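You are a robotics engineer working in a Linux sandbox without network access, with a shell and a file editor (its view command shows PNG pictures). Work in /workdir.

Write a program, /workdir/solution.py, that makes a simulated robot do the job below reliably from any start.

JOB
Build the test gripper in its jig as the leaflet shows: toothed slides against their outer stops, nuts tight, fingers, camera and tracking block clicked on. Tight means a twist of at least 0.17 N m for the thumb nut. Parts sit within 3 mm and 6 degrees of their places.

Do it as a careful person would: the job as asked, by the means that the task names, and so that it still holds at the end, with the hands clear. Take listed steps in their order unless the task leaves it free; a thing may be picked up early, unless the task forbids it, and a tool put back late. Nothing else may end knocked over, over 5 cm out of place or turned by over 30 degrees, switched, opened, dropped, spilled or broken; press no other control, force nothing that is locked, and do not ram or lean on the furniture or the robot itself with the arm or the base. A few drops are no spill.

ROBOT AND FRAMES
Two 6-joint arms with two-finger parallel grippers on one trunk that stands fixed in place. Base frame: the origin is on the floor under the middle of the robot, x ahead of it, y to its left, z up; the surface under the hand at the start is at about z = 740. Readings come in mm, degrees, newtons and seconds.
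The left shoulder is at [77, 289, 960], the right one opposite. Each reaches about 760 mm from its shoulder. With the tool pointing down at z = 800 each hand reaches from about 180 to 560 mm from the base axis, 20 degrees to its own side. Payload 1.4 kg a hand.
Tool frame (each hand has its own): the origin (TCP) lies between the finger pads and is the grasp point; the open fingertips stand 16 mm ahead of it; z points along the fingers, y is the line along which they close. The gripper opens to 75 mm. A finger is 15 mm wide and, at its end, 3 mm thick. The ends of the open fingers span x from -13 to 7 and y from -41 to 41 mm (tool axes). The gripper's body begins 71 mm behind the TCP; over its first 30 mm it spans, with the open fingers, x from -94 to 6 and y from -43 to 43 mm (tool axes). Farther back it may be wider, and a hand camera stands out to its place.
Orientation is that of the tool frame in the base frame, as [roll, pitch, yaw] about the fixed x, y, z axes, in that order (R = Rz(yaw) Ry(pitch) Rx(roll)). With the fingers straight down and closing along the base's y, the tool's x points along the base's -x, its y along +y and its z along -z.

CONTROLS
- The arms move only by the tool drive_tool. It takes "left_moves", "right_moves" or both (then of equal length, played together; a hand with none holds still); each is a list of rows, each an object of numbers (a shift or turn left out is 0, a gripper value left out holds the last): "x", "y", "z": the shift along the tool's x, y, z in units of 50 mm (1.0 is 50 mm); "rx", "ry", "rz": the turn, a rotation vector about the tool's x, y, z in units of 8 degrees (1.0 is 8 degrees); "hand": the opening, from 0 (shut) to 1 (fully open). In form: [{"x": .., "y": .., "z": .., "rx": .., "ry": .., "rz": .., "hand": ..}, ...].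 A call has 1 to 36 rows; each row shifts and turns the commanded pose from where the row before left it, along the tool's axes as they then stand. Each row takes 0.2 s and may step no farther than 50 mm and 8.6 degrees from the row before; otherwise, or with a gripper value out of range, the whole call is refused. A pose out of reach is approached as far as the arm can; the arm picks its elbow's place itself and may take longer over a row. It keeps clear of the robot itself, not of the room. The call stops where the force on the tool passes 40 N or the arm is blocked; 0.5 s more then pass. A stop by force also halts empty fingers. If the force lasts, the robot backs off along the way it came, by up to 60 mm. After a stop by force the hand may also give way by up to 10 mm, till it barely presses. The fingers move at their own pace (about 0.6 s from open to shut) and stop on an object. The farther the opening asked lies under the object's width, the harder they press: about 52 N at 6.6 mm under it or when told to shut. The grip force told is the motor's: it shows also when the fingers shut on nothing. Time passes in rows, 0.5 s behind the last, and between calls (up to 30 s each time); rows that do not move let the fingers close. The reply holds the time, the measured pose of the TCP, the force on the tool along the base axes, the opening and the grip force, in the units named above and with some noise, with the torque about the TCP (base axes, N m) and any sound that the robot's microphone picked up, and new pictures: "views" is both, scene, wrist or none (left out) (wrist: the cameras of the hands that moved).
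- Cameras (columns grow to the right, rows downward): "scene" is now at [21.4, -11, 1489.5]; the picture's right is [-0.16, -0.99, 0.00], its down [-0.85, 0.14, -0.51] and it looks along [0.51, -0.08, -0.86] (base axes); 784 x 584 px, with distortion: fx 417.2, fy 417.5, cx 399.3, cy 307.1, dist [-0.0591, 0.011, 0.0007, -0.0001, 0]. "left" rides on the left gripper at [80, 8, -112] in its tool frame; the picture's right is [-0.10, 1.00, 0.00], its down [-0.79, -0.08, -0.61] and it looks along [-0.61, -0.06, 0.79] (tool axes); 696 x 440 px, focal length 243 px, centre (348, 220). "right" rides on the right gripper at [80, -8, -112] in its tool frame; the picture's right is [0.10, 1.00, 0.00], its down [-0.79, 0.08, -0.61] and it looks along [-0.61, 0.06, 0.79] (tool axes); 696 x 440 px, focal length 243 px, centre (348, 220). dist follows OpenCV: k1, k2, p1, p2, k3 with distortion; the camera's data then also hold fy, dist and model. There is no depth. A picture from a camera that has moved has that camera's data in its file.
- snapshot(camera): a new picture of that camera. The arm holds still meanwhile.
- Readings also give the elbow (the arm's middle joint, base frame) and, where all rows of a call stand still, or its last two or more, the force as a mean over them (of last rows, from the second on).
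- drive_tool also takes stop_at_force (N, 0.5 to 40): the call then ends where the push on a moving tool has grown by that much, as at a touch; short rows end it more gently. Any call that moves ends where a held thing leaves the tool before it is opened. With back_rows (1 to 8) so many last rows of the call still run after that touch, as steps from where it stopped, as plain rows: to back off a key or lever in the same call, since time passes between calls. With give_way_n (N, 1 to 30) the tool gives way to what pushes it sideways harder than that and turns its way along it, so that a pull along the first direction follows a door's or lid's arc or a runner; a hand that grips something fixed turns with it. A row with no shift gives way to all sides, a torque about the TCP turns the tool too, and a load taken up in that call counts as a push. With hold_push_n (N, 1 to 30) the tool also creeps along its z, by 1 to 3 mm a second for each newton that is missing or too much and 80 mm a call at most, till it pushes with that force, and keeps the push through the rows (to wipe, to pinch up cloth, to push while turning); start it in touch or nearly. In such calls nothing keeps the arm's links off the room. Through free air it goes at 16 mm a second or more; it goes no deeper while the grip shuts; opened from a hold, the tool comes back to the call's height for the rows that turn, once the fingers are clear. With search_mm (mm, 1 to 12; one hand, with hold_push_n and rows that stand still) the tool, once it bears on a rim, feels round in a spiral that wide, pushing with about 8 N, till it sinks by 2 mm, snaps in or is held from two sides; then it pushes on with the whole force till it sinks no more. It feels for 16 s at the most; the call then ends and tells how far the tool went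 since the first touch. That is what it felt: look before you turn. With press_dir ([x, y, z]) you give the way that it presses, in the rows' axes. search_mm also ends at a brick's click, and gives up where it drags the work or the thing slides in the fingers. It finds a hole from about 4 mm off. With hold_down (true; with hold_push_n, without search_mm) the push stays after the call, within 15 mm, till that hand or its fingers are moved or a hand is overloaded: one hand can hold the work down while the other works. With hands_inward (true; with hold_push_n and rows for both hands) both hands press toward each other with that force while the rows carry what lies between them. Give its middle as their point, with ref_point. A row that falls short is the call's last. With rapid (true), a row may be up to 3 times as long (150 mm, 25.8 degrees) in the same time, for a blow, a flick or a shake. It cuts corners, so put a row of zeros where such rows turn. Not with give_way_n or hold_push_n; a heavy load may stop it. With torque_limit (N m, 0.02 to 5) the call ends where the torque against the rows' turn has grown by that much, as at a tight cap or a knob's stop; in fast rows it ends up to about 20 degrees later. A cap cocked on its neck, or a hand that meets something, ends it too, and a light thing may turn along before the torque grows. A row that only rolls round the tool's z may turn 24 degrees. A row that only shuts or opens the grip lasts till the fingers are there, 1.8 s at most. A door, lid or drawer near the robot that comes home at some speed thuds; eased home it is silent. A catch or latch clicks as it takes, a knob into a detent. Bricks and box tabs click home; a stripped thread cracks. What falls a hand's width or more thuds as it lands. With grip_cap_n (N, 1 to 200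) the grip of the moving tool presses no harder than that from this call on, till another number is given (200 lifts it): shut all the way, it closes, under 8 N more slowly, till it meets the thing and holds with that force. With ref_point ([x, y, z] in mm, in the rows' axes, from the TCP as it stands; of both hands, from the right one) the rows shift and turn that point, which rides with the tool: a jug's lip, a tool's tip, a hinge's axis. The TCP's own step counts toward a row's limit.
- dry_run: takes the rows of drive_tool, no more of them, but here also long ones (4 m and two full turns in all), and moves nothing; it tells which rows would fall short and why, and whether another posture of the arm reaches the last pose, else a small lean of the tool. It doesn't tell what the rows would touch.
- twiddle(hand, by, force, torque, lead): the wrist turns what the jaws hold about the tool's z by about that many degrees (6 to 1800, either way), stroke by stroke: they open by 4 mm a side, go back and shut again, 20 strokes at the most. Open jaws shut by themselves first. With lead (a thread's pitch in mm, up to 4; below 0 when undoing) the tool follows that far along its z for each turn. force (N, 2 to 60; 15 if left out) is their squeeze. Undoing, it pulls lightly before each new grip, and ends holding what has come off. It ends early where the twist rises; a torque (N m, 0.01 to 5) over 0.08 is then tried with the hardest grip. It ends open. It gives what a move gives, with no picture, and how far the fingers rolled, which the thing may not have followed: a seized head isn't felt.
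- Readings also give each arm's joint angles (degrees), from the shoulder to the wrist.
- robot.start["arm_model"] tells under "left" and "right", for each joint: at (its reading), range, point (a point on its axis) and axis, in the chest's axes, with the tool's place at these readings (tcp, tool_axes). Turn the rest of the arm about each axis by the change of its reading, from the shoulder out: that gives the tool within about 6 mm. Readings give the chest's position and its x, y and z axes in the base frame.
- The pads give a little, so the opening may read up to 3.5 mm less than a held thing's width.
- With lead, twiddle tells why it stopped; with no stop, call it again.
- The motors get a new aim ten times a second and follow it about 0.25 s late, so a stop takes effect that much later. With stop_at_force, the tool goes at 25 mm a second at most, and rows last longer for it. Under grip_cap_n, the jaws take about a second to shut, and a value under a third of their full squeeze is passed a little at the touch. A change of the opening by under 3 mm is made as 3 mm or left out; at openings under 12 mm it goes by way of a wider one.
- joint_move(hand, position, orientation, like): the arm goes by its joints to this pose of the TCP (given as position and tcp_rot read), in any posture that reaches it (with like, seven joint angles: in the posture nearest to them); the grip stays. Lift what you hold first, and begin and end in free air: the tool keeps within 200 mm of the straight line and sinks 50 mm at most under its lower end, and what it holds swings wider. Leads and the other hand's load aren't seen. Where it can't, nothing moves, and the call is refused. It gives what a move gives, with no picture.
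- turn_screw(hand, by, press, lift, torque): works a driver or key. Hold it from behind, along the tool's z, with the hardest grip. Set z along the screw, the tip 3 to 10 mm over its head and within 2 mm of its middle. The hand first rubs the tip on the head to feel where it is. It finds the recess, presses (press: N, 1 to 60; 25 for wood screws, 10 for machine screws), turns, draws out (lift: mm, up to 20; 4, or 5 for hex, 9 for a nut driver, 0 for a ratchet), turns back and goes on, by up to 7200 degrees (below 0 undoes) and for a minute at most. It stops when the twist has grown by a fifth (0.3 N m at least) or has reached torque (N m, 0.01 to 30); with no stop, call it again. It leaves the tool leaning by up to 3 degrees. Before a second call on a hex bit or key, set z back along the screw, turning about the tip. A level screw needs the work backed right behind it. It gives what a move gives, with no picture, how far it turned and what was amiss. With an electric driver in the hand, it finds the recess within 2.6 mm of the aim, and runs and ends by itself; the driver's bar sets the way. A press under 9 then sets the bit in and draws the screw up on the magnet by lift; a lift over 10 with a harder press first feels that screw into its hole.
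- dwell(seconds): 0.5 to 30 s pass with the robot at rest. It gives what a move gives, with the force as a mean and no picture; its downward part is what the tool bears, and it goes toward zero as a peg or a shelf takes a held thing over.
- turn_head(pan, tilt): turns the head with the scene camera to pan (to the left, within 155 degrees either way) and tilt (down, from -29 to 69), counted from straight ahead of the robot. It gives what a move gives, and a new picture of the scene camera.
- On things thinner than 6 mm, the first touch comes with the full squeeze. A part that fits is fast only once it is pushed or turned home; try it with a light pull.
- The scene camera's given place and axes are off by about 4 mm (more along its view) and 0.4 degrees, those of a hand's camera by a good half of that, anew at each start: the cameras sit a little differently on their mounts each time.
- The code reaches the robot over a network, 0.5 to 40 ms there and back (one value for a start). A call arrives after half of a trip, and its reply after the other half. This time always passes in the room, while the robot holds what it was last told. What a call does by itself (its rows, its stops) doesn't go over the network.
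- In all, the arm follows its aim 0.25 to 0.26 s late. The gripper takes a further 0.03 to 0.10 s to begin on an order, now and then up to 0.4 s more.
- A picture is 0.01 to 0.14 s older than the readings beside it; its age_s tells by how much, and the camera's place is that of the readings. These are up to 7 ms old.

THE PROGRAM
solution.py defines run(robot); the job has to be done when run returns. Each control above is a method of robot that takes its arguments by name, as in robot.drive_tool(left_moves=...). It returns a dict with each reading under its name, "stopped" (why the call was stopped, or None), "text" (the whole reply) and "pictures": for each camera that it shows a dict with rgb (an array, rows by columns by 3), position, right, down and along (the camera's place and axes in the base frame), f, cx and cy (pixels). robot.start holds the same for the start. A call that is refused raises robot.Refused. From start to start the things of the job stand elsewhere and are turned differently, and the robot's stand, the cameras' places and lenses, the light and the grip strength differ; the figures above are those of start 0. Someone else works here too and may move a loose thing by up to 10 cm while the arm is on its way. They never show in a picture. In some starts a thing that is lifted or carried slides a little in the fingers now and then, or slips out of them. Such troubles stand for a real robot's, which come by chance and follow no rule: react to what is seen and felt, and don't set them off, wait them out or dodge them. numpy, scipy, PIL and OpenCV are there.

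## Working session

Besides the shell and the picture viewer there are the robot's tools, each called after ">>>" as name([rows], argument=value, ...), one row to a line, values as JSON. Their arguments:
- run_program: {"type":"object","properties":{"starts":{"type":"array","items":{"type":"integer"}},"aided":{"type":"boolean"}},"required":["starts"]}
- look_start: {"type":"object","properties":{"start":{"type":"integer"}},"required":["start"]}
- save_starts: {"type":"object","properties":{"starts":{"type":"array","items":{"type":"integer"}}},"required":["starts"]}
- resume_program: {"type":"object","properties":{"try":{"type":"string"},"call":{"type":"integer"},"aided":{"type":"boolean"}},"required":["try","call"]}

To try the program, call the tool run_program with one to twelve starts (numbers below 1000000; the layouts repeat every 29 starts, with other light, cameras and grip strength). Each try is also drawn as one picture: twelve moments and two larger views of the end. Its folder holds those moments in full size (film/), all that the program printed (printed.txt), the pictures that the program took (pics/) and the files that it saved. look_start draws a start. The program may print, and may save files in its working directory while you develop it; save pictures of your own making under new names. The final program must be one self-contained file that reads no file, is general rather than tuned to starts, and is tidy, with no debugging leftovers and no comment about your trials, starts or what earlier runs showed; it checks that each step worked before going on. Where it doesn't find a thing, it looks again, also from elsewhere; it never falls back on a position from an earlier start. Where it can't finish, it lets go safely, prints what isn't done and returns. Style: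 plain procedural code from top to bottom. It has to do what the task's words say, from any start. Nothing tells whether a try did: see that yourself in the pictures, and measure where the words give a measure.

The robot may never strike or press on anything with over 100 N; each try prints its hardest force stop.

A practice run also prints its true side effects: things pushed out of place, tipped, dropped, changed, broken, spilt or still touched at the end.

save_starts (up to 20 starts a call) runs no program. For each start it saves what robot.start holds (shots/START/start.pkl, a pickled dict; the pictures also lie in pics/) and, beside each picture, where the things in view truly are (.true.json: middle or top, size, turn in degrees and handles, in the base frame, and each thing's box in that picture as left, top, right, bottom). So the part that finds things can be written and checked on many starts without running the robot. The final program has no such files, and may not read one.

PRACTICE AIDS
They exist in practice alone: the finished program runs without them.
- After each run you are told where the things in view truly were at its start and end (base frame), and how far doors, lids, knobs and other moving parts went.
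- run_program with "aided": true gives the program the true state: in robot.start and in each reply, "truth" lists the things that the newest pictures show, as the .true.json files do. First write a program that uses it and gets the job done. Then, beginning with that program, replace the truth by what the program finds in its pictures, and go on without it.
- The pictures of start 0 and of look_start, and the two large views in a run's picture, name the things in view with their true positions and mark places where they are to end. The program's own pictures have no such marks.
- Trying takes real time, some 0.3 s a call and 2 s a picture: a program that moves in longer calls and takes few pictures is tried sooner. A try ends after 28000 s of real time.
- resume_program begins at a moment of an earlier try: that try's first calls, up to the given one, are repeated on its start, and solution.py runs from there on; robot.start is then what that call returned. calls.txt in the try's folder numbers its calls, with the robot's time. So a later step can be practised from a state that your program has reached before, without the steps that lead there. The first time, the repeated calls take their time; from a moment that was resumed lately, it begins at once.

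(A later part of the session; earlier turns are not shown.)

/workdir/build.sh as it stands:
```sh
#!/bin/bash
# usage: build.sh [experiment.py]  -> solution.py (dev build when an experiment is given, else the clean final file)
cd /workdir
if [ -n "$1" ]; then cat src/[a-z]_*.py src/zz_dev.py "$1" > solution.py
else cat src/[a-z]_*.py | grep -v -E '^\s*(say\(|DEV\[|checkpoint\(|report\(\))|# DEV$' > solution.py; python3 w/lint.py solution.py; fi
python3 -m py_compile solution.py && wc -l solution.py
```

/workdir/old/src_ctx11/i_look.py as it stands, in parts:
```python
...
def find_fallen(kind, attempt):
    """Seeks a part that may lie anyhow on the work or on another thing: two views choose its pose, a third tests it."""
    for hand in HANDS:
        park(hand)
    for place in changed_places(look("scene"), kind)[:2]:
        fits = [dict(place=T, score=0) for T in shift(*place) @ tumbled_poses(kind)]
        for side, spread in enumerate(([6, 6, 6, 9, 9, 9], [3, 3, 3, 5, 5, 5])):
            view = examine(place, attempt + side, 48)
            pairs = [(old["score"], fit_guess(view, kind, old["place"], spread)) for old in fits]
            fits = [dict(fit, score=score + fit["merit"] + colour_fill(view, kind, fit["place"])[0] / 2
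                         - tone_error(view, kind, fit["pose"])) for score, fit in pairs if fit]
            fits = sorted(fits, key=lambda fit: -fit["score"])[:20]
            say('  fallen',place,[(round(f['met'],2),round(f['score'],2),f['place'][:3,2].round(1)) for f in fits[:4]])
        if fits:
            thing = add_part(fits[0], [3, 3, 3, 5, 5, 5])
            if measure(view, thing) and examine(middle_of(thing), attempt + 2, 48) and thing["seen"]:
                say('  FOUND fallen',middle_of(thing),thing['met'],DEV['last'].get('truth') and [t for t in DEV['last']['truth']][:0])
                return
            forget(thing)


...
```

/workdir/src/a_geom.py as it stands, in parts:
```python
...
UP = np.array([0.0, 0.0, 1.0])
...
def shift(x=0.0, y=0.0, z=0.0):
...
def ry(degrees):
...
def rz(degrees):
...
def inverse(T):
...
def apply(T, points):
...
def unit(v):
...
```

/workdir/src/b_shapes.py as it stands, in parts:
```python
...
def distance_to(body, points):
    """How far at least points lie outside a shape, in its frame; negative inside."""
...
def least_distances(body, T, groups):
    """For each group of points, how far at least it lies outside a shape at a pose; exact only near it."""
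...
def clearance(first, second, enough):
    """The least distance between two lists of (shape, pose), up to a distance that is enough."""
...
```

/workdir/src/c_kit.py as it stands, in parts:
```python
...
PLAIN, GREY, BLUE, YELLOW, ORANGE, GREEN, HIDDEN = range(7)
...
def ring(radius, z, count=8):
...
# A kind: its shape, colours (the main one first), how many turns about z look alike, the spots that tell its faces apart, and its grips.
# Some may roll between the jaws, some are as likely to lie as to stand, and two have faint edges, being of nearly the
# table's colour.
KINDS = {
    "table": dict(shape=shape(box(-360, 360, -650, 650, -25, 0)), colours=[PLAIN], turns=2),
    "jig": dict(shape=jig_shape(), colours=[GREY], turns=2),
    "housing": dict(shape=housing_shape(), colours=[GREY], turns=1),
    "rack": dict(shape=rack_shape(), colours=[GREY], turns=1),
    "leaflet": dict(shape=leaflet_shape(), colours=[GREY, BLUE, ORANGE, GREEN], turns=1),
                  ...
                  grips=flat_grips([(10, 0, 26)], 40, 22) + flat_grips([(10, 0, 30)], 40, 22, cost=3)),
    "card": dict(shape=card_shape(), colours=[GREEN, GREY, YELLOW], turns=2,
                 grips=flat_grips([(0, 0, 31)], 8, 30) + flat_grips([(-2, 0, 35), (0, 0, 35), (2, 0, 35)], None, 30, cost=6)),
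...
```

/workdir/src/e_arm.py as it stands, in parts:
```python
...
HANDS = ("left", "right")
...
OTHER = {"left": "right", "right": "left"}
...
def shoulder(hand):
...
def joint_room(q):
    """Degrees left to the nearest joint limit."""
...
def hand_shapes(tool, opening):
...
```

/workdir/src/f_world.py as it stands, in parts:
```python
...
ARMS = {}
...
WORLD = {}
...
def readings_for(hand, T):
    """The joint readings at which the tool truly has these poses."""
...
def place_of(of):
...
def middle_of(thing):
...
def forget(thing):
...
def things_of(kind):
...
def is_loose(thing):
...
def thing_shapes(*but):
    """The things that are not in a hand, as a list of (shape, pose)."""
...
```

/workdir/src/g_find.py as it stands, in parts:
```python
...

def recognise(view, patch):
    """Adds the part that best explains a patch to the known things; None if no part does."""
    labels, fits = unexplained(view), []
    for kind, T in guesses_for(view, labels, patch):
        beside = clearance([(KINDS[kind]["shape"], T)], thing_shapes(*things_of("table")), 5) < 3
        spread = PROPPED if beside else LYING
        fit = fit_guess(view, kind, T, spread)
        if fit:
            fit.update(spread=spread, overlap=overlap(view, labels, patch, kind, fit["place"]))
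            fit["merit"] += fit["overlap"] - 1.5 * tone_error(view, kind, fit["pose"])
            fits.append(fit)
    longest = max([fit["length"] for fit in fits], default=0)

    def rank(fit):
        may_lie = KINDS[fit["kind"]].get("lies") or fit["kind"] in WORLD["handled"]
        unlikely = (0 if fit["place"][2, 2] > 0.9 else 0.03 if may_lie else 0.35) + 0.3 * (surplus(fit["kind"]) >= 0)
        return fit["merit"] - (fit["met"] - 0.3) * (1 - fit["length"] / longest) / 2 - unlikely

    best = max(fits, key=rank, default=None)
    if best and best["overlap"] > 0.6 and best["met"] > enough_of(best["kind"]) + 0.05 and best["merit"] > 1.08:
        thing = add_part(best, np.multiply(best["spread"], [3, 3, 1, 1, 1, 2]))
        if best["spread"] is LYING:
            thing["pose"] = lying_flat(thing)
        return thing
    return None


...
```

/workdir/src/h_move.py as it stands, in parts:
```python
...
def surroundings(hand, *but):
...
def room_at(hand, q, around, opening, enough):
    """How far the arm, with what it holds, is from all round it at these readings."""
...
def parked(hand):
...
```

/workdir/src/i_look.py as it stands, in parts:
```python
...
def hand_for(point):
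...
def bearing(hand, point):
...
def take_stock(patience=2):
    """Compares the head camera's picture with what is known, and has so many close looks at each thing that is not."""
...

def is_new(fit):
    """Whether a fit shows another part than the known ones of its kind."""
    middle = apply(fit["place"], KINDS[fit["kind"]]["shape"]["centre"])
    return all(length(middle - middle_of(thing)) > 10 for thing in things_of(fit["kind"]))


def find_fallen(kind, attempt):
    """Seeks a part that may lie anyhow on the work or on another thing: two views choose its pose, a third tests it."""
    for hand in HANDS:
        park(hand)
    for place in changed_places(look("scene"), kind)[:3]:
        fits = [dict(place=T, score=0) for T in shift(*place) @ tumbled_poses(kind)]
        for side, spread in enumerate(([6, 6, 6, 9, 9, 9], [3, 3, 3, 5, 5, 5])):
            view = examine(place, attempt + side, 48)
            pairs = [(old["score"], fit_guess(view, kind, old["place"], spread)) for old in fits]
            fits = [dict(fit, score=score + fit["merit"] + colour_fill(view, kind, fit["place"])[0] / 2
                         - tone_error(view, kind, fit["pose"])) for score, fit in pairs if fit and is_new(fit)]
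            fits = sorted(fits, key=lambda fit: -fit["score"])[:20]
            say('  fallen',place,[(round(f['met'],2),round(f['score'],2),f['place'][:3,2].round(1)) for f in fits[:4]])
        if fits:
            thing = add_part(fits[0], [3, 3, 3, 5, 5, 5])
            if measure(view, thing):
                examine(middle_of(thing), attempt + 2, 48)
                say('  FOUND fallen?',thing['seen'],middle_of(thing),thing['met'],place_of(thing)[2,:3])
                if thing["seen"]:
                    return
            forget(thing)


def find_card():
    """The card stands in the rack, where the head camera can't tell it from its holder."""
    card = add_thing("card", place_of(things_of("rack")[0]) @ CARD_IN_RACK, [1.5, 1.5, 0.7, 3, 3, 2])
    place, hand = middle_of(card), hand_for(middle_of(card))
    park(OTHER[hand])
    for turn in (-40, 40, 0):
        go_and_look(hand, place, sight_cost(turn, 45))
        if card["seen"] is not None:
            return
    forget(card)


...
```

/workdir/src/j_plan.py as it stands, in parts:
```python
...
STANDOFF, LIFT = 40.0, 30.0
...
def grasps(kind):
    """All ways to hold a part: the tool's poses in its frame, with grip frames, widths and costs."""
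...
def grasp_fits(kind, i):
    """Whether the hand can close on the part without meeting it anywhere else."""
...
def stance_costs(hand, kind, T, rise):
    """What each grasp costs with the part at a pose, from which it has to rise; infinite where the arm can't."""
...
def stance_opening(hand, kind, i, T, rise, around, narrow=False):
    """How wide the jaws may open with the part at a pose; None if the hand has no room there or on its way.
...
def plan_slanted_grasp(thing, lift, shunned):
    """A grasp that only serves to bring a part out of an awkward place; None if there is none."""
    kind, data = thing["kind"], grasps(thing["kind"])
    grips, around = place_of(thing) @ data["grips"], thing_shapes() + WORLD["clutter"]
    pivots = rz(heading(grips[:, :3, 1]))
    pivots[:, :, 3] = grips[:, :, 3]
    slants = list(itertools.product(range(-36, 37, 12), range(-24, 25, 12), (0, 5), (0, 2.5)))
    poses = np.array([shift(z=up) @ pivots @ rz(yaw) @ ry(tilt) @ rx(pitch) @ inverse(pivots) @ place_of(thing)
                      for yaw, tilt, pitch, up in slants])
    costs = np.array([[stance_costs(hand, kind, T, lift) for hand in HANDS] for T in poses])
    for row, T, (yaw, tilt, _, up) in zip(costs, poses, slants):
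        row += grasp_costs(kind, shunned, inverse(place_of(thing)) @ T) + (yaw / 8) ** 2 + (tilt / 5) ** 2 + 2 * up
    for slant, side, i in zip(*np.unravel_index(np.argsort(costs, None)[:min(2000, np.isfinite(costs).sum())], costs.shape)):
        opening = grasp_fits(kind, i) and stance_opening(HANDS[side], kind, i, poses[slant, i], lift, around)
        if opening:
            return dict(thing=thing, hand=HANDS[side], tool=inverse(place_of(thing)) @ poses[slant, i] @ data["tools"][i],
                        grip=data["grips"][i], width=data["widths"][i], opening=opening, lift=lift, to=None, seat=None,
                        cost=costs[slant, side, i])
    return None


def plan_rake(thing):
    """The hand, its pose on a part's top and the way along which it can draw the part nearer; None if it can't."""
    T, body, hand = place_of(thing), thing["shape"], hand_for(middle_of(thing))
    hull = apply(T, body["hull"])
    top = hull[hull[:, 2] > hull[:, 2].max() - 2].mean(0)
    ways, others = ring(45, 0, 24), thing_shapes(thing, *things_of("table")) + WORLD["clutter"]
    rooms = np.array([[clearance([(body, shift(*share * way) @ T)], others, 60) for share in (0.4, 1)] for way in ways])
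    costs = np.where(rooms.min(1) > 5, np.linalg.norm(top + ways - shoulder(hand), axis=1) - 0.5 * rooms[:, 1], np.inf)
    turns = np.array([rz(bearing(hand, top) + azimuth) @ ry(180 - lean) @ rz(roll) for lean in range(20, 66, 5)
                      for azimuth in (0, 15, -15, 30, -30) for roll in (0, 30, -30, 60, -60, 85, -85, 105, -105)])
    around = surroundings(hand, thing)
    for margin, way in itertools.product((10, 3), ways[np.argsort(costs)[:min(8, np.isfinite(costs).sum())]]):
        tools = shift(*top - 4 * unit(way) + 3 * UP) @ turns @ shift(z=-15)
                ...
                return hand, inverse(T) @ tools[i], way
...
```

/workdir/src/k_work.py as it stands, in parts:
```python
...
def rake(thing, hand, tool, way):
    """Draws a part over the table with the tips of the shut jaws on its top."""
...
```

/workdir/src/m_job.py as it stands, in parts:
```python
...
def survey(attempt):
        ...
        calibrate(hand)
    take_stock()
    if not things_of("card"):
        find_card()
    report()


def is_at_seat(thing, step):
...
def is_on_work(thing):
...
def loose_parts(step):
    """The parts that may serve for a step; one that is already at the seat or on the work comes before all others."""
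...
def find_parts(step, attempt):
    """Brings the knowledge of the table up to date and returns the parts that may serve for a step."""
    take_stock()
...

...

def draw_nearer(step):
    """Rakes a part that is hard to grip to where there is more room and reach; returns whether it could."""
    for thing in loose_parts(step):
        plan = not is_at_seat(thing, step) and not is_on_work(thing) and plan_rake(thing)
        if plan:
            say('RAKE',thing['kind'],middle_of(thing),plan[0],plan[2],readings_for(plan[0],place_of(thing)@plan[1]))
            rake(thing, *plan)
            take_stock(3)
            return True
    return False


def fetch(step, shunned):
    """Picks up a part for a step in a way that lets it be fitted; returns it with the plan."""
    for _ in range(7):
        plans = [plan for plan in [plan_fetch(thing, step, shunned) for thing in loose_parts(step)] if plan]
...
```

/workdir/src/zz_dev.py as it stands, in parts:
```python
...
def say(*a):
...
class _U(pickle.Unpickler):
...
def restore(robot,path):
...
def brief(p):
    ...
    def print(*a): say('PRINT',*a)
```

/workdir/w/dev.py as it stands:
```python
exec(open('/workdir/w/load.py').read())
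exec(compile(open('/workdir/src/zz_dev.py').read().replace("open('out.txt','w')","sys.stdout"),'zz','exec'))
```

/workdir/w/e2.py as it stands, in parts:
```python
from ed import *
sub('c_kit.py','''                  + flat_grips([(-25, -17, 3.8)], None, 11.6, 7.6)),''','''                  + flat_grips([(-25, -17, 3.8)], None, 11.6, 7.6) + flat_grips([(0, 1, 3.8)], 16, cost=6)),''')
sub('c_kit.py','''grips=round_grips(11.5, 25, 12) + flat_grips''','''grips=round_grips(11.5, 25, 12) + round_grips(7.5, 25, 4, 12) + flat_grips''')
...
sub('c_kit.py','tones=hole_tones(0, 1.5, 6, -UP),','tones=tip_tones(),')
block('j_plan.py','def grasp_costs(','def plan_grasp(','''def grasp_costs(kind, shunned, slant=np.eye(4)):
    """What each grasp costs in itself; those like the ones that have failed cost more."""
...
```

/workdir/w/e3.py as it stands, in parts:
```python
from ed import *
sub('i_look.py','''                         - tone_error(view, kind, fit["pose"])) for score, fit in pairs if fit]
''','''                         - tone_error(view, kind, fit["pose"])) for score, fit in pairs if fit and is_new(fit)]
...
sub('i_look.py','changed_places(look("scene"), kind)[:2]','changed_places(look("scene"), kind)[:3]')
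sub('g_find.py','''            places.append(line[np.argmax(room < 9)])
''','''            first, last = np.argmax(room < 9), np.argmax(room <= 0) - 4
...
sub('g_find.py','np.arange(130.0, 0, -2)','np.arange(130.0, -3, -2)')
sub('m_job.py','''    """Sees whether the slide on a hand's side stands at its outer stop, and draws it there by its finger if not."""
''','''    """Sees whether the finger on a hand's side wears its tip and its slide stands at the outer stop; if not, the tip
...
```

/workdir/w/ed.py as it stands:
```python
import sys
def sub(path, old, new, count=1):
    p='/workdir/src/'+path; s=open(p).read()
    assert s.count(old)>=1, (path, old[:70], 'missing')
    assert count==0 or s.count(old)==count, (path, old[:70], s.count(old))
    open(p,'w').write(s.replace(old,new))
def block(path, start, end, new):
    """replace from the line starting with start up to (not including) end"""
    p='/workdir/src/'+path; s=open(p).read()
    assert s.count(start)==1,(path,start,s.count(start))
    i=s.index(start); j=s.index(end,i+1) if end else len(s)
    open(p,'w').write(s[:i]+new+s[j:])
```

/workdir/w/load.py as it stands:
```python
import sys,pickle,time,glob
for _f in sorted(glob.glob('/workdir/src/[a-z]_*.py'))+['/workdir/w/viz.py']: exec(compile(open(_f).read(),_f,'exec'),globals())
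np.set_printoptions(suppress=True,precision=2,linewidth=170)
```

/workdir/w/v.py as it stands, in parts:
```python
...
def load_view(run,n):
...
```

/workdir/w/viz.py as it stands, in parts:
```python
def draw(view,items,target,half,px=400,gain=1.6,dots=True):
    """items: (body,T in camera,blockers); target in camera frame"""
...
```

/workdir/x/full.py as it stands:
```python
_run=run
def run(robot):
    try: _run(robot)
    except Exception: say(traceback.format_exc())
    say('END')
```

View /workdir/w/a.png

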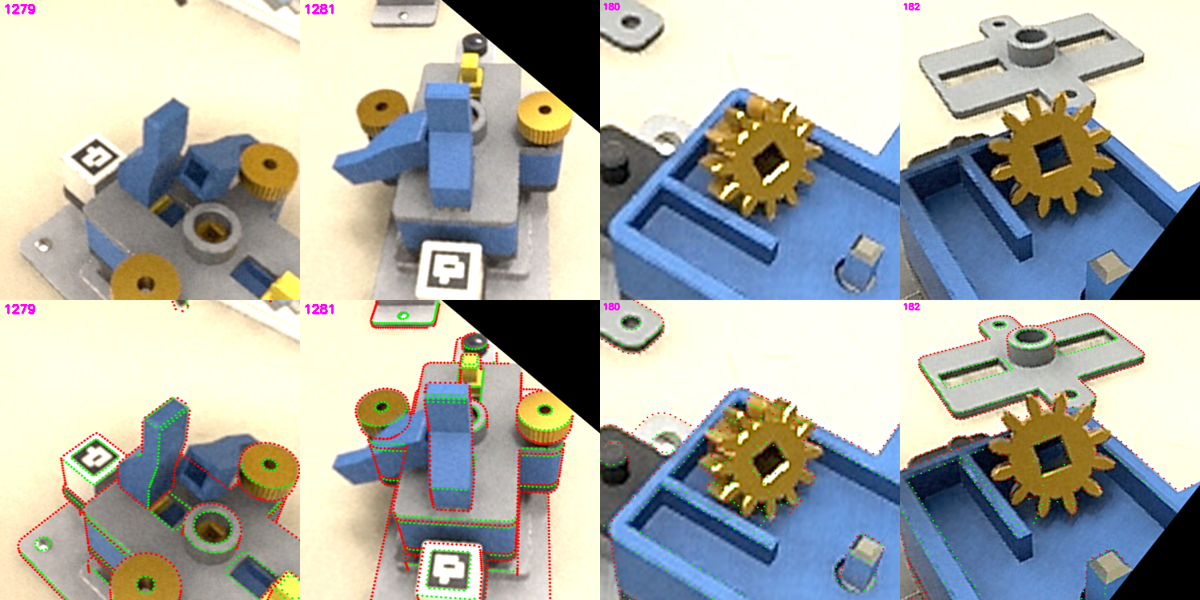

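```bash
cd /workdir/w && cat > e4.py <<'EOF'
from ed import *
block('i_look.py','def is_new(','def find_fallen(','')
sub('i_look.py','''for score, fit in pairs if fit and is_new(fit)]''','''for score, fit in pairs if fit]''')
sub('i_look.py','''            fits = sorted(fits, key=lambda fit: -fit["score"])[:20]
''','''            fits = [fit for fit in sorted(fits, key=lambda fit: -fit["score"]) if has_room(kind, fit["place"])][:20]
''')
sub('i_look.py','''                if thing["seen"]:
                    return
            forget(thing)''','''                if thing["seen"] and has_room(kind, place_of(thing), thing):
                    return
            forget(thing)''')
sub('g_find.py','''def recognise(view, patch):''','''def has_room(kind, T, *but):
    """Whether a part could be at a pose without sharing much of its bulk with a known thing."""
    body = KINDS[kind]["shape"]
    grid = body["centre"] + body["reach"] * np.mgrid[-1:1:16j, -1:1:16j, -1:1:16j].reshape(3, -1).T
    bulk = apply(T, grid[distance_to(body, grid) < 1])
    depths = [least_distances(other, U, bulk[:, None]) for other, U in thing_shapes(*but)]
    return np.mean(np.min(depths, 0) < -1.5) < 0.15


def recognise(view, patch):''')
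sub('g_find.py','''        if fit:
            fit.update(spread=spread''','''        if fit and has_room(kind, fit["place"]):
            fit.update(spread=spread''')
sub('j_plan.py','(0, 5), (0, 2.5)))','(0, 5), (0, 2.5, 5)))')
EOF
python3 e4.py; cd ..; sed -n 177,186p src/b_shapes.py;  awk '/CHECKPOINT s12/{f=1} f' runs/057_start5/out.txt | cut -c1-170 | head -8; awk '/SABOTAGE wrist/{f=1} f' runs/057_start9/out.txt | cut -c1-200 | head -20;  python3 w/v.py 57_5 finger 70 1023 >/dev/null 2>&1
```

```text
def least_distances(body, T, groups):
    """For each group of points, how far at least it lies outside a shape at a pose; exact only near it."""
    points = apply(inverse(T), groups)
    distances = np.linalg.norm(points - body["centre"], axis=-1) - body["reach"]
    near = distances < 50
    if near.any():
        distances[near] = distance_to(body, points[near])
    return distances.min(-1)


[1021 t2046 r2015] CHECKPOINT s12 call 1021
[1023 t2052 r2018]   look scene  
[1023 t2052 r2044] PRINT Trouble: no way was found to take the right finger.
[1024 t2052 r2049]   look scene  
[1024 t2052 r2078] PRINT Trouble: no way was found to take the right finger.
[1025 t2052 r2083]   look scene  
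[1025 t2052 r2127] PRINT Trouble: no way was found to take the right finger.
[1026 t2052 r2132]   look scene  
[1028 t2201 r2066] SABOTAGE wrist camera [23.26 22.95]
[1028 t2201 r2066] PRINT Trouble: SABOTAGE wrist camera.
[1031 t2208 r2069]   look scene  
[1033 t2212 r2071]   look right jig60 rack58 fing71 fing78 
[1033 t2212 r2074]   recognise [ 549. -181.  750.] 818 [1] -> ('camera', array([-0.,  1.,  0.])) 2.6
[1035 t2216 r2076]   look right came47 fing64 slid57 nut81 rack55 cove73 deck66 hous60 nut83 slid50 jig71 bloc72 [7.65, 7.8] 
[1035 t2216 r2076]   search seat (0.3848638303138016, (0.82, 1.0), array([ 2.48, -2.09, -4.66, -3.84,  2.83,  2.27]))
[1035 t2216 r2078] wrist camera plan right regrasp cost 55.6 w 24 42 42 grip [ 0.   0.  12.5] tcp [-0.    9.82 17.67] lean 20 q [ 42.  42.  98.  26.  75. -44.]
[1038 t2223 r2080]   look right tip85 came!15 fing80 slid52 cove75 nut80 deck94 hous73 jig51 rack77 [5.8, 6.82] GONE ['camera']
[1038 t2223 r2080] PRINT Trouble: the camera is not where it was.
[1040 t2228 r2082]   look scene  
[1042 t2231 r2084]   look right jig58 rack63 fing76 fing72 
[1042 t2231 r2087]   recognise [ 550. -181.  750.] 825 [1] -> ('camera', array([0., 1., 0.])) 2.9
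[1044 t2236 r2089]   look right tip82 came?26 fing79 nut84 slid66 cove74 slid67 deck69 hous63 nut83 jig?38 rack74 [7.66, 8.05] 
[1044 t2236 r2090]   search seat (0.4075709483485229, (0.7096774193548387, 0.93), array([ 0.07, -5.62, -1.02, -0.81, -1.63, -0.59]))
[1044 t2236 r2091] wrist camera plan right regrasp cost 59.4 w 24 31 42 grip [ 0.   0.  12.5] tcp [-0. 11. 11.] lean 0 q [ 50.  46.  91.  43.  89. -99.]
[1047 t2245 r2094]   look right came?28 fing85 tip90 rack50 cove66 deck63 hous62 jig52 [4.86, 4.97] 
[1047 t2245 r2094] PRINT Trouble: the camera is not where it was.
[1049 t2251 r2097]   look scene  
[1051 t2255 r2099]   look right jig60 rack58 fing73 fing79 
```

```bash
cd /workdir; grep -a "recognise\|finger plan\|FOUND" runs/057_start5/out.txt | tail -5 | cut -c1-200; cat > w/pt.py <<'EOF'
"""pt.py RUN x y z half n1 n2..: zoomed views at a base point"""
exec(open('/workdir/w/v.py').read().split("if __name__")[0])
ims=[];ims2=[]
for spec in sys.argv[1:]:
    run,x,y,z,half,n=spec.split(',')
    v,S,names,d=load_view(run,n)
    items=[(b,T,[p for j,p in enumerate(S) if j!=i]) for i,(b,T) in enumerate(S) if names[i] not in('table','leaflet')]
    c=apply(inverse(d['C']),np.array([float(x),float(y),float(z)])); px=min(400,1300//(len(sys.argv)-1))
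    ims.append(draw(v,items,c,float(half),px,dots=False)); ims2.append(draw(v,items,c,float(half),px))
grid(ims+ims2,len(ims),'a',[s.split(',')[-1] for s in sys.argv[1:]]*2)
EOF
ls runs/057_start5/v09[6-9]* runs/057_start5/v10* | tr '\n' ' ' | sed 's|runs/057_start5/||g'
```

```text
[937 t1881 r1908] left finger plan right regrasp cost 61.2 w 18.2 36.2 36.2 grip [0.  3.  8.5] tcp [-0.   11.78  1.7 ] lean 30 q [ 41.  31. 123.  -6.  78. -16.]
[952 t1906 r1922] left finger plan left seat cost 48.6 w 8.1 26.1 26.1 grip [-9.  0. 44.] tcp [-9.   12.87 49.7 ] lean 60 q [ 36.  31. 113. -24. 121.  23.]
[969 t1944 r1939]   recognise [614.   8. 750.] 1218 [1 2] -> ('finger', array([ 0.99, -0.  ,  0.12])) 1.6
[971 t1951 r1949] left finger plan right regrasp cost 63.0 w 54.0 72.0 72.0 grip [-7.5  3.  27. ] tcp [-12.67  12.82  27.  ] lean 20 q [ 45.  38. 107.  13.  92.  15.]
[991 t1993 r1973] left finger plan right seat cost 71.0 w 8.1 26.1 26.1 grip [-9.  0. 44.] tcp [-9.   12.87 49.7 ] lean 60 q [ 46.  46.  86.  -6. 127.  28.]
v0960.pkl v0963.pkl v0967.pkl v0969.pkl v0971.pkl v0975.pkl v0977.pkl v0979.pkl v0981.pkl v0984.pkl v0987.pkl v0991.pkl v0994.pkl v0996.pkl v0998.pkl v1001.pkl v1004.pkl v1006.pkl v1008.pkl v1010.pkl v1012.pkl v1014.pkl v1016.pkl v1018.pkl v1021.pkl v1023.pkl v1024.pkl v1025.pkl v1026.pkl v1027.pkl v1028.pkl v1029.pkl 
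```

```bash
cd /workdir; python3 w/pt.py 57_5,614,8,750,70,969 57_9,546,-179,755,45,1033 57_9,546,-179,755,45,1038 57_9,546,-179,755,45,1047
```

```text
(no output)
```

View /workdir/w/a.png

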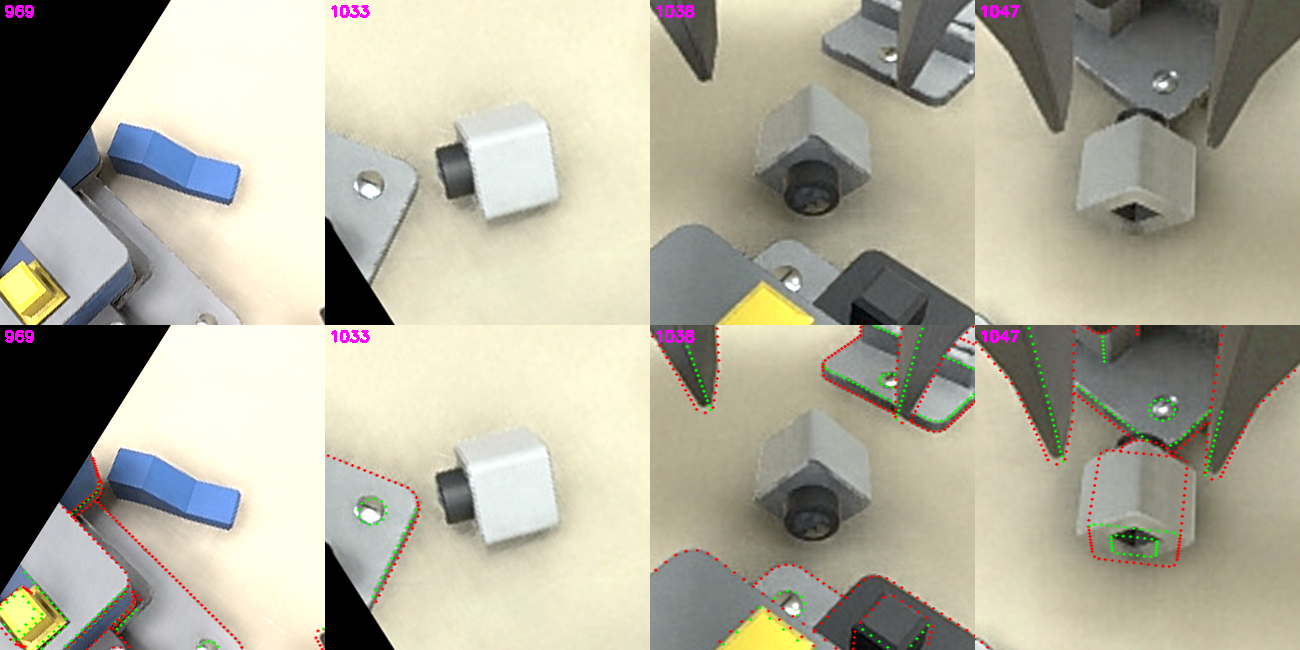

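```bash
cd /workdir/w; cat > bj.py <<'EOF'
exec(open('/workdir/w/dev.py').read())
restore(None,'/workdir/runs/057_start5/ck_s12.pkl')
t=[t for t in things_of('finger') if is_loose(t)][0]; print(middle_of(t),middle_of(WORLD['housing']),[ (apply(T,b['centre']).round(),round(b['reach'])) for b,T in WORLD['clutter']])
T,body=place_of(t),t['shape']; hull=apply(T,body['hull']); top=hull[hull[:,2]>hull[:,2].max()-2].mean(0); print('top',top)
ways, others = ring(45, 0, 24), thing_shapes(t, *things_of("table")) + WORLD["clutter"]
rooms = np.array([[clearance([(body, shift(*share * way) @ T)], others, 60) for share in (0.4, 1)] for way in ways]); print(rooms.min(1).round())
for hand in HANDS:
    around=surroundings(hand,t); ok=[]
    G=list(itertools.product(range(10,81,10),range(-60,61,15),range(-120,121,30)))
    turns=np.array([rz(bearing(hand, top) + a) @ ry(180 - l) @ rz(r) for l,a,r in G])
    for name,p in (('top',top),('mid',apply(T,np.array([-7,0,27.]))+[0,0,5]),('end',apply(T,np.array([-5,0,48.])))):
        tools=shift(*p+3*UP)@turns@shift(z=-15); q=readings_for(hand,tools); jr=joint_room(q)
        res=[(round(room_at(hand,q[i],around,0,10.0),1),G[i],round(jr[i])) for i in np.flatnonzero(jr>5)]
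        print(hand,name,p,len(res),sorted(res,reverse=True)[:4])
EOF
python3 bj.py
```

```text
[617.32   3.69 750.2 ] [544.97  28.16 778.78] [(array([492., 418., 778.]), 92)]
top [608.28  21.88 759.01]
[ 21.  21.  18.  17.  15.  12.   7.  -3.  -3.  -4. -10. -11. -11. -11. -10.  -4.  -3.  -3.   7.  10.  15.  16.  19.  20.]
left top [608.28  21.88 759.01] 348 [(2.4, (60, -45, -60), 41), (2.3, (60, -60, -30), 12), (1.2, (70, -45, -60), 35), (1.2, (70, -60, -60), 8)]
left mid [617.57   3.18 750.23] 317 [(1.1, (60, -45, -90), 32), (-1.0, (60, -45, -60), 33), (-3.2, (70, -45, -90), 35), (-5.5, (50, -45, -60), 19)]
left end [626.75 -15.3  749.65] 281 [(-3.3, (60, -45, -90), 24), (-9.7, (70, -45, -90), 31), (-10.2, (60, -45, -60), 25), (-10.7, (70, -45, -60), 34)]
right top [608.28  21.88 759.01] 288 [(8.1, (60, 45, 90), 22), (7.6, (60, 45, 60), 23), (5.3, (50, 30, 60), 37), (4.5, (40, 30, 60), 16)]
right mid [617.57   3.18 750.23] 295 [(9.8, (40, 30, 90), 21), (9.6, (60, 45, 90), 16), (9.6, (50, 30, 90), 37), (7.9, (40, 30, 60), 13)]
right end [626.75 -15.3  749.65] 296 [(9.5, (30, 15, 90), 17), (9.2, (40, 30, 90), 17), (9.2, (40, 15, 90), 40), (9.0, (60, 45, 90), 8)]
```

```bash
cd /workdir/w; cat > e5.py <<'EOF'
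from ed import *
block('j_plan.py','def plan_rake(',None,'''def plan_rake(thing, hand):
    """A hand's pose on a part's top and the way along which it can draw the part nearer; None if it can't."""
    T, body, around = place_of(thing), thing["shape"], surroundings(hand, thing)
    hull = apply(T, body["hull"])
    top = hull[hull[:, 2] > hull[:, 2].max() - 2].mean(0)
    ways, others = ring(45, 0, 24), thing_shapes(thing, *things_of("table")) + WORLD["clutter"]
    rooms = np.array([[clearance([(body, shift(*share * way) @ T)], others, 60) for share in (0.4, 1)] for way in ways])
    costs = np.linalg.norm(top + ways - shoulder(hand), axis=1) - 0.5 * rooms[:, 1]
    turns = np.array([rz(bearing(hand, top) + azimuth) @ ry(180 - lean) @ rz(roll) for lean in range(20, 66, 5)
                      for azimuth in (0, 15, -15, 30, -30, 45, -45) for roll in (0, 30, -30, 60, -60, 85, -85, 105, -105)])
    for margin, way in itertools.product((10, 3), [ways[i] for i in np.argsort(costs) if rooms[i].min() > 5][:8]):
        tools = shift(*top - 4 * unit(way) + 3 * UP) @ turns @ shift(z=-15)
        offsets = (0 * UP, 20 * UP, way, way + 30 * UP)
        stops = np.stack([readings_for(hand, shift(*offset) @ tools) for offset in offsets], 1)
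        for i in np.flatnonzero(joint_room(stops).min(1) > 8):
            if (all(room_at(hand, q, around, 0, margin) >= margin for q in stops[i])
                    and clearance(hand_shapes(shift(z=4) @ tools[i], 0), [(body, T)], 1.0) > 0.5):
                return inverse(T) @ tools[i], way
    return None


''')
block('m_job.py','def draw_nearer(','def fetch(','''def draw_nearer(step):
    """Rakes a part that is hard to grip to where there is more room and reach; returns whether it could."""
    for thing in loose_parts(step):
        nearer = hand_for(middle_of(thing))
        for hand in () if is_at_seat(thing, step) or is_on_work(thing) else (nearer, OTHER[nearer]):
            plan = plan_rake(thing, hand)
            if plan:
                say('RAKE',thing['kind'],middle_of(thing),hand,plan[1],readings_for(hand,place_of(thing)@plan[0]))
                rake(thing, hand, *plan)
                take_stock(3)
                return True
    return False


''')
sub('m_job.py','''    take_stock()
    if step["label"] in WORLD["tried"]:
''','''    take_stock()
    if attempt in (3, 5) and step["kind"] in WORLD["handled"]:
        for thing in loose_parts(step):
            forget(thing)
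    if step["label"] in WORLD["tried"]:
''')
sub('m_job.py','''    """Brings the knowledge of the table up to date and returns the parts that may serve for a step."""''','''    """Brings the knowledge of the table up to date and returns the parts that may serve for a step. A part that keeps
    giving trouble may lie in an odd way, so it is then sought as a fallen one."""''')
EOF
python3 e5.py; cat > bj.py <<'EOF'
exec(open('/workdir/w/dev.py').read())
restore(None,'/workdir/runs/057_start5/ck_s12.pkl')
t=[t for t in things_of('finger') if is_loose(t)][0]
for h in HANDS: ARMS[h]['q']=parked(h)
for h in HANDS:
    t0=time.time(); p=plan_rake(t,h); print(h,p and p[1],time.time()-t0)
for run,n,ck in (('2',182,3),('11',237,3)):
    restore(None,f'/workdir/runs/057_start{run}/ck_s{ck}.pkl')
    for h in HANDS: ARMS[h]['q']=parked(h)
    fs=sorted(glob.glob(f'/workdir/runs/057_start{run}/v*.pkl')); d=pickle.load(open([f for f in fs if int(f[-8:-4])<=n][-1],'rb'))
    P=[d['C']@T for k,T in d['things'] if k=='pinion'][0]; Hs=[d['C']@T for k,T in d['things'] if k=='housing'][0]
    t=things_of('pinion')[0]; t['pose']=place_of(WORLD['housing'])@inverse(Hs)@P
    print((inverse(Hs)@P).round(2), has_room('pinion',t['pose'],t), clearance([(t['shape'],t['pose'])],thing_shapes(t),5))
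    t0=time.time(); p=plan_slanted_grasp(t,LIFT,[]); print(p and brief(p),time.time()-t0)
EOF
python3 bj.py
```

```text
left [ 0. 45.  0.] 12.493947505950928
right [ -0. -45.   0.] 9.250965595245361
[[ -0.68  -0.04  -0.73 -27.99]
 [ -0.47   0.79   0.4    5.21]
 [  0.56   0.62  -0.56  66.84]
 [  0.     0.     0.     1.  ]] True -0.23263488131020793
None 7.592932939529419
[[-0.94 -0.32 -0.08 29.31]
 [-0.12  0.54 -0.83 -4.52]
 [ 0.31 -0.78 -0.55 67.4 ]
 [ 0.    0.    0.    1.  ]] True -0.06916188274605872
None 9.547746419906616
```

```bash
cd /workdir/w; cat >> bj.py <<'EOF'
    data=grasps('pinion'); T=place_of(t); around=thing_shapes()+WORLD['clutter']
    for h in HANDS:
        c=stance_costs(h,'pinion',T,LIFT)+data['costs']; I=[i for i in np.argsort(c) if np.isfinite(c[i])]; F=[i for i in I if grasp_fits('pinion',i)]
        R=sorted([(round(clearance(hand_shapes(T@data['tools'][i],data['widths'][i]+7),thing_shapes(t),8),1),round(c[i]),data['widths'][i],stance_opening(h,'pinion',i,T,LIFT,around)) for i in F],key=lambda r:-r[0])
        print(h,len(I),len(F),R[:6])
    print([(apply(T,b['centre']).round(),round(b['reach'])) for b,T in WORLD['clutter']])
EOF
sed -i '/^for h in HANDS:$/,+1d; /plan_slanted/d' bj.py; python3 bj.py; grep -a "GONE\|recognise" ../runs/057_start11/out.txt | tail -5 | cut -c1-160
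```

```text
[[ -0.68  -0.04  -0.73 -27.99]
 [ -0.47   0.79   0.4    5.21]
 [  0.56   0.62  -0.56  66.84]
 [  0.     0.     0.     1.  ]] True -0.23263488131020793
left 215 111 [(-0.7, 44, 28, None), (-1.0, 41, 28, None), (-1.1, 46, 28, None), (-1.2, 50, 28, None), (-1.6, 16, 28, None), (-1.8, 36, 19, None)]
right 498 256 [(0.4, 16, 28, None), (0.0, 12, 28, None), (-0.4, 8, 28, None), (-0.4, 8, 28, None), (-0.4, 10, 28, None), (-0.4, 11, 28, None)]
[(array([543., 353., 778.]), 91)]
[[-0.94 -0.32 -0.08 29.31]
 [-0.12  0.54 -0.83 -4.52]
 [ 0.31 -0.78 -0.55 67.4 ]
 [ 0.    0.    0.    1.  ]] True -0.06916188274605872
left 209 127 [(4.1, 29, 28, 40), (2.9, 12, 28, 40), (1.9, 12, 28, 40), (1.2, 25, 28, None), (1.1, 13, 28, None), (0.6, 13, 28, None)]
right 262 170 [(4.1, 15, 28, 40), (2.9, 11, 28, 40), (1.9, 12, 28, 40), (1.2, 11, 28, None), (1.1, 13, 28, None), (0.5, 15, 28, None)]
[(array([594., 434., 778.]), 96)]
[56 t123 r123]   recognise [ 366. -131.  750.] 1008 [3] -> ('slide', array([ 0., -0.,  1.])) 1.7
[58 t126 r130]   recognise [314. -66. 750.] 536 [3] -> ('nut', array([-0., -0.,  1.])) 4.8
[58 t126 r133]   recognise [344.  -7. 750.] 514 [3] -> ('nut', array([0., 0., 1.])) 2.6
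[94 t184 r167]   look right fing75 card!43 rack59 serv?38 hous71 jig57 [3.2, 3.42] GONE ['card']
[108 t211 r185]   look right fing77 card!29 fing69 rack57 serv?28 hous71 jig53 [3.72, 3.84] GONE ['card']
```

```bash
cd /workdir/w; cat > e6.py <<'EOF'
from ed import *
block('j_plan.py','''    for slant, side, i in zip(*np.unravel_index''','def plan_rake(','''    ranking = zip(*np.unravel_index(np.argsort(costs, None)[:np.isfinite(costs).sum()], costs.shape))
    for slant, side, i in itertools.islice((choice for choice in ranking if grasp_fits(kind, choice[2])), 10000):
        opening = stance_opening(HANDS[side], kind, i, poses[slant, i], lift, around)
        if opening:
            tool = inverse(place_of(thing)) @ poses[slant, i] @ data["tools"][i]
            return dict(thing=thing, hand=HANDS[side], tool=tool, grip=data["grips"][i], width=data["widths"][i],
                        opening=opening, lift=lift, to=None, seat=None, cost=costs[slant, side, i])
    return None


''')
EOF
python3 e6.py; sed -i '/^    data=grasps/,$d' bj.py; echo "    t0=time.time(); p=plan_slanted_grasp(t,LIFT,[]); print(p and brief(p),time.time()-t0)" >> bj.py; python3 bj.py | grep -v "^ *\["; python3 pt.py 57_11,565,-269,770,40,94 57_11,565,-269,770,40,108 57_11,565,-269,770,40,104 2>&1 | tail -1; awk '/CHECKPOINT s1 /{f=1} f' ../runs/057_start11/out.txt | head -32 | cut -c1-170
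```

```text
plan right SLANT cost 13.0 w 28 46 None grip [0.  0.  3.6] tcp [ 6.52  4.51 -7.18] lean 21 q [ 32.  53.  65.  34.  90. -41.] 13.46158742904663
plan right SLANT cost 11.2 w 28 40 None grip [0.  0.  3.6] tcp [  7.02 -12.17   2.65] lean 25 q [ 36.  48.  73.  42. 111.  42.] 12.572165966033936
FileNotFoundError: [Errno 2] No such file or directory: '/workdir/runs/057_start11/v0104.pkl'
[89 t172 r160] CHECKPOINT s1 call 89
[91 t178 r163]   look scene  
[91 t178 r163]   seated? True [221.56  70.67  -3.48   6.79  -3.55  -0.41]
[91 t178 r165] driver card plan right seat cost 34.6 w 8 26 20 grip [ 0.  0. 31.] tcp [ 0.   -6.8  39.78] lean 30 q [ 39.  49.  79.  23. 108.  36.]
[94 t184 r167]   look right fing75 card!43 rack59 serv?38 hous71 jig57 [3.2, 3.42] GONE ['card']
[94 t184 r167] PRINT Trouble: the card is not where it was.
[96 t188 r169]   look scene  
[98 t192 r171]   look right rack57 card68 came56 tip83 
[98 t192 r171]   seated? True [220.53  70.02  -5.02   4.08  -0.95  -1.24]
[98 t192 r172] driver card plan right seat cost 50.1 w 30 48 48 grip [ 2.  0. 35.] tcp [10.3  -0.   46.37] lean 30 q [ 30.  52.  71.  36.  63. -55.]
[101 t198 r176]   look right hous61 jig50 rack?40 slid69 fing66 card?44 came43 tip84 tip85 [5.45, 5.42] 
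[101 t198 r176] PRINT Trouble: the card is not where it was.
[103 t204 r179]   look scene  
[105 t208 r182]   look right rack55 card70 came56 tip84 
[105 t208 r182]   seated? True [220.74  70.01  -5.03   4.67  -1.63  -0.91]
[105 t208 r182] driver card plan right seat cost 56.9 w 8 26 20 grip [ 0.  0. 31.] tcp [ 0.   -6.8  39.78] lean 30 q [ 39.  49.  79.  23. 108.  36.]
[108 t211 r185]   look right fing77 card!29 fing69 rack57 serv?28 hous71 jig53 [3.72, 3.84] GONE ['card']
[108 t211 r185] PRINT Trouble: the card is not where it was.
[110 t215 r188]   look scene  
[112 t220 r192]   look right rack56 card69 came57 tip85 
[112 t220 r192]   seated? True [220.48  70.01  -5.01   4.63  -1.38  -1.05]
[112 t220 r194] driver card plan right seat cost 62.0 w 30 48 42 grip [ 2.  0. 35.] tcp [14.87 -0.   40.7 ] lean 60 q [ 22.  48.  95.  -0.  35. -51.]
[115 t228 r197]   look right hous59 jig45 rack50 fing65 card58 came51 tip82 tip67 
[117 t231 r199]   look right hous43 jig?36 rack?39 slid64 fing58 card59 tip69 tip77 [4.5, 4.44] 
[117 t231 r199]   at grasp: miss [-0.75 -0.09  0.6  -0.46 -0.41  0.53] lag [-0.11 -0.57  0.36 -0.11  0.19 -0.03]
[118 t232 r200]   width 29.0 30 57.8
[120 t234 r201]   look right hous52 jig45 rack48 slid58 fing62 card61 tip81 tip69 
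[120 t234 r201]   in hand True [ 0.82  1.08  1.9   1.62 -0.13 -0.16] [0.81 0.35 0.32 0.59 1.42 1.04]
[123 t239 r205]   look right hous65 jig56 deck61 cove78 serv54 card75 nut72 
[125 t242 r207]   look right hous62 jig51 deck63 cove71 serv58 card83 nut71 
[125 t242 r207]   hover [0. 0.] [-0.14  0.02 29.09 -0.15  0.2   0.17] [ 0.19 -0.52  0.13  0.24  0.33  0.19]
[127 t243 r209]   look right hous63 jig45 deck69 cove63 serv56 card87 nut67 
```

```bash
cd /workdir/w; python3 pt.py 57_11,565,-214,765,45,94 57_11,565,-214,765,45,98 57_11,565,-214,765,45,101 57_11,565,-214,765,45,108; grep -a "card\|rack" ../runs/057_start11/out.txt | head -24 | cut -c1-140 | tail -12
```

```text
[60 t132 r136]   look right rack54 fing80 card66 came55 tip86 
[60 t132 r136] rack [ 565.  -270.8  747.1] -90.2 [0. 0. 1.]
[60 t132 r136] card [ 564.2 -214.6  762.5] -91.1 [0.02 0.09 1.  ]
[75 t158 r149]   look left hous70 jig71 rack74 cove81 serv70 fing74 card63 
[78 t161 r151]   look left hous72 jig71 rack76 cove81 serv73 fing74 card68 
[80 t164 r153]   look left hous70 jig69 rack74 cove81 serv67 fing74 card69 
[82 t166 r155]   look left hous70 jig71 rack71 cove81 serv66 fing77 card70 
[84 t167 r156]   look left hous70 jig72 rack67 cove82 serv75 fing76 card70 
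[86 t169 r157]   look left hous70 jig72 rack66 cove81 serv73 fing76 card71 
[89 t172 r160]   look left hous71 jig72 rack70 cove81 serv72 fing76 
[91 t178 r165] driver card plan right seat cost 34.6 w 8 26 20 grip [ 0.  0. 31.] tcp [ 0.   -6.8  39.78] lean 30 q [ 39.  49.  79.  23. 108
[94 t184 r167]   look right fing75 card!43 rack59 serv?38 hous71 jig57 [3.2, 3.42] GONE ['card']
```

View /workdir/w/a.png

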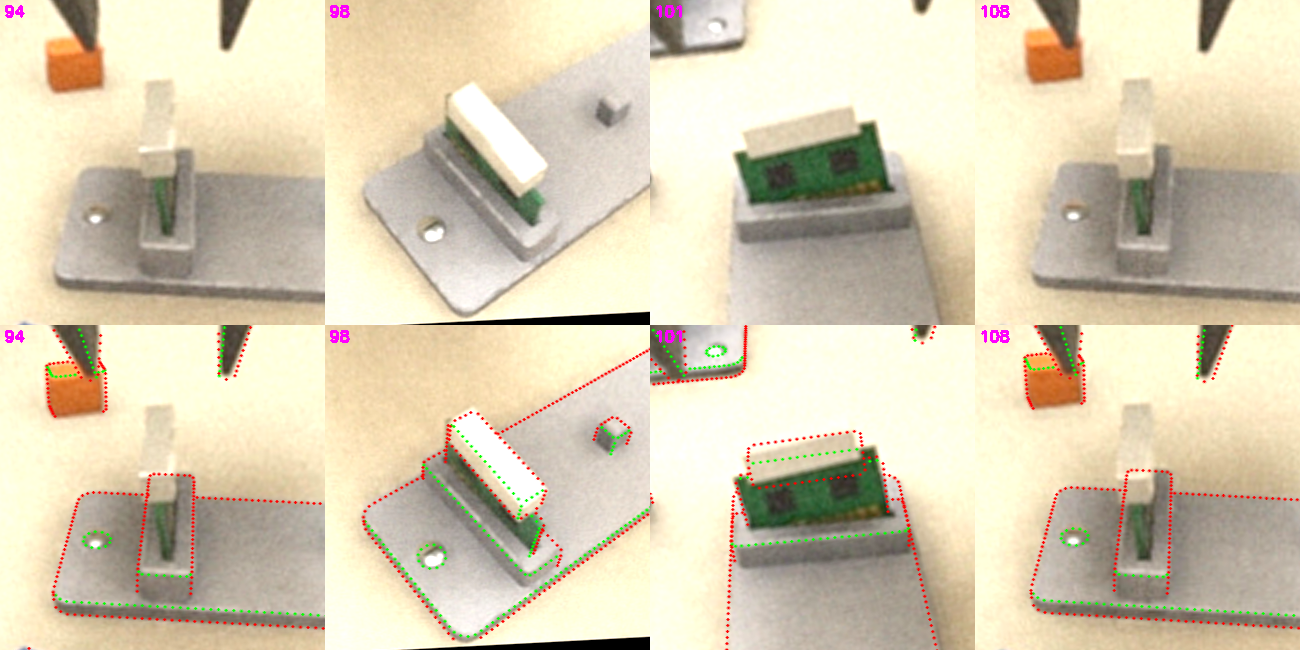

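```bash
cd /workdir/w; cat > e7.py <<'EOF'
from ed import *
sub('c_kit.py','colours=[GREEN, GREY, YELLOW], turns=2,','colours=[GREEN, GREY, YELLOW], turns=2, faint=True,')
sub('c_kit.py','and two have faint edges','and some have faint edges')
sub('i_look.py','[1.5, 1.5, 0.7, 3, 3, 2])','[1.5, 1.5, 1, 4, 5, 2])')
EOF
python3 e7.py; cd ..; ./build.sh x/full.py; du -sh runs; df -h . | tail -1
```

```text
2884 solution.py
12G	runs
/dev/vda        252G   15G   68G  18% /
```

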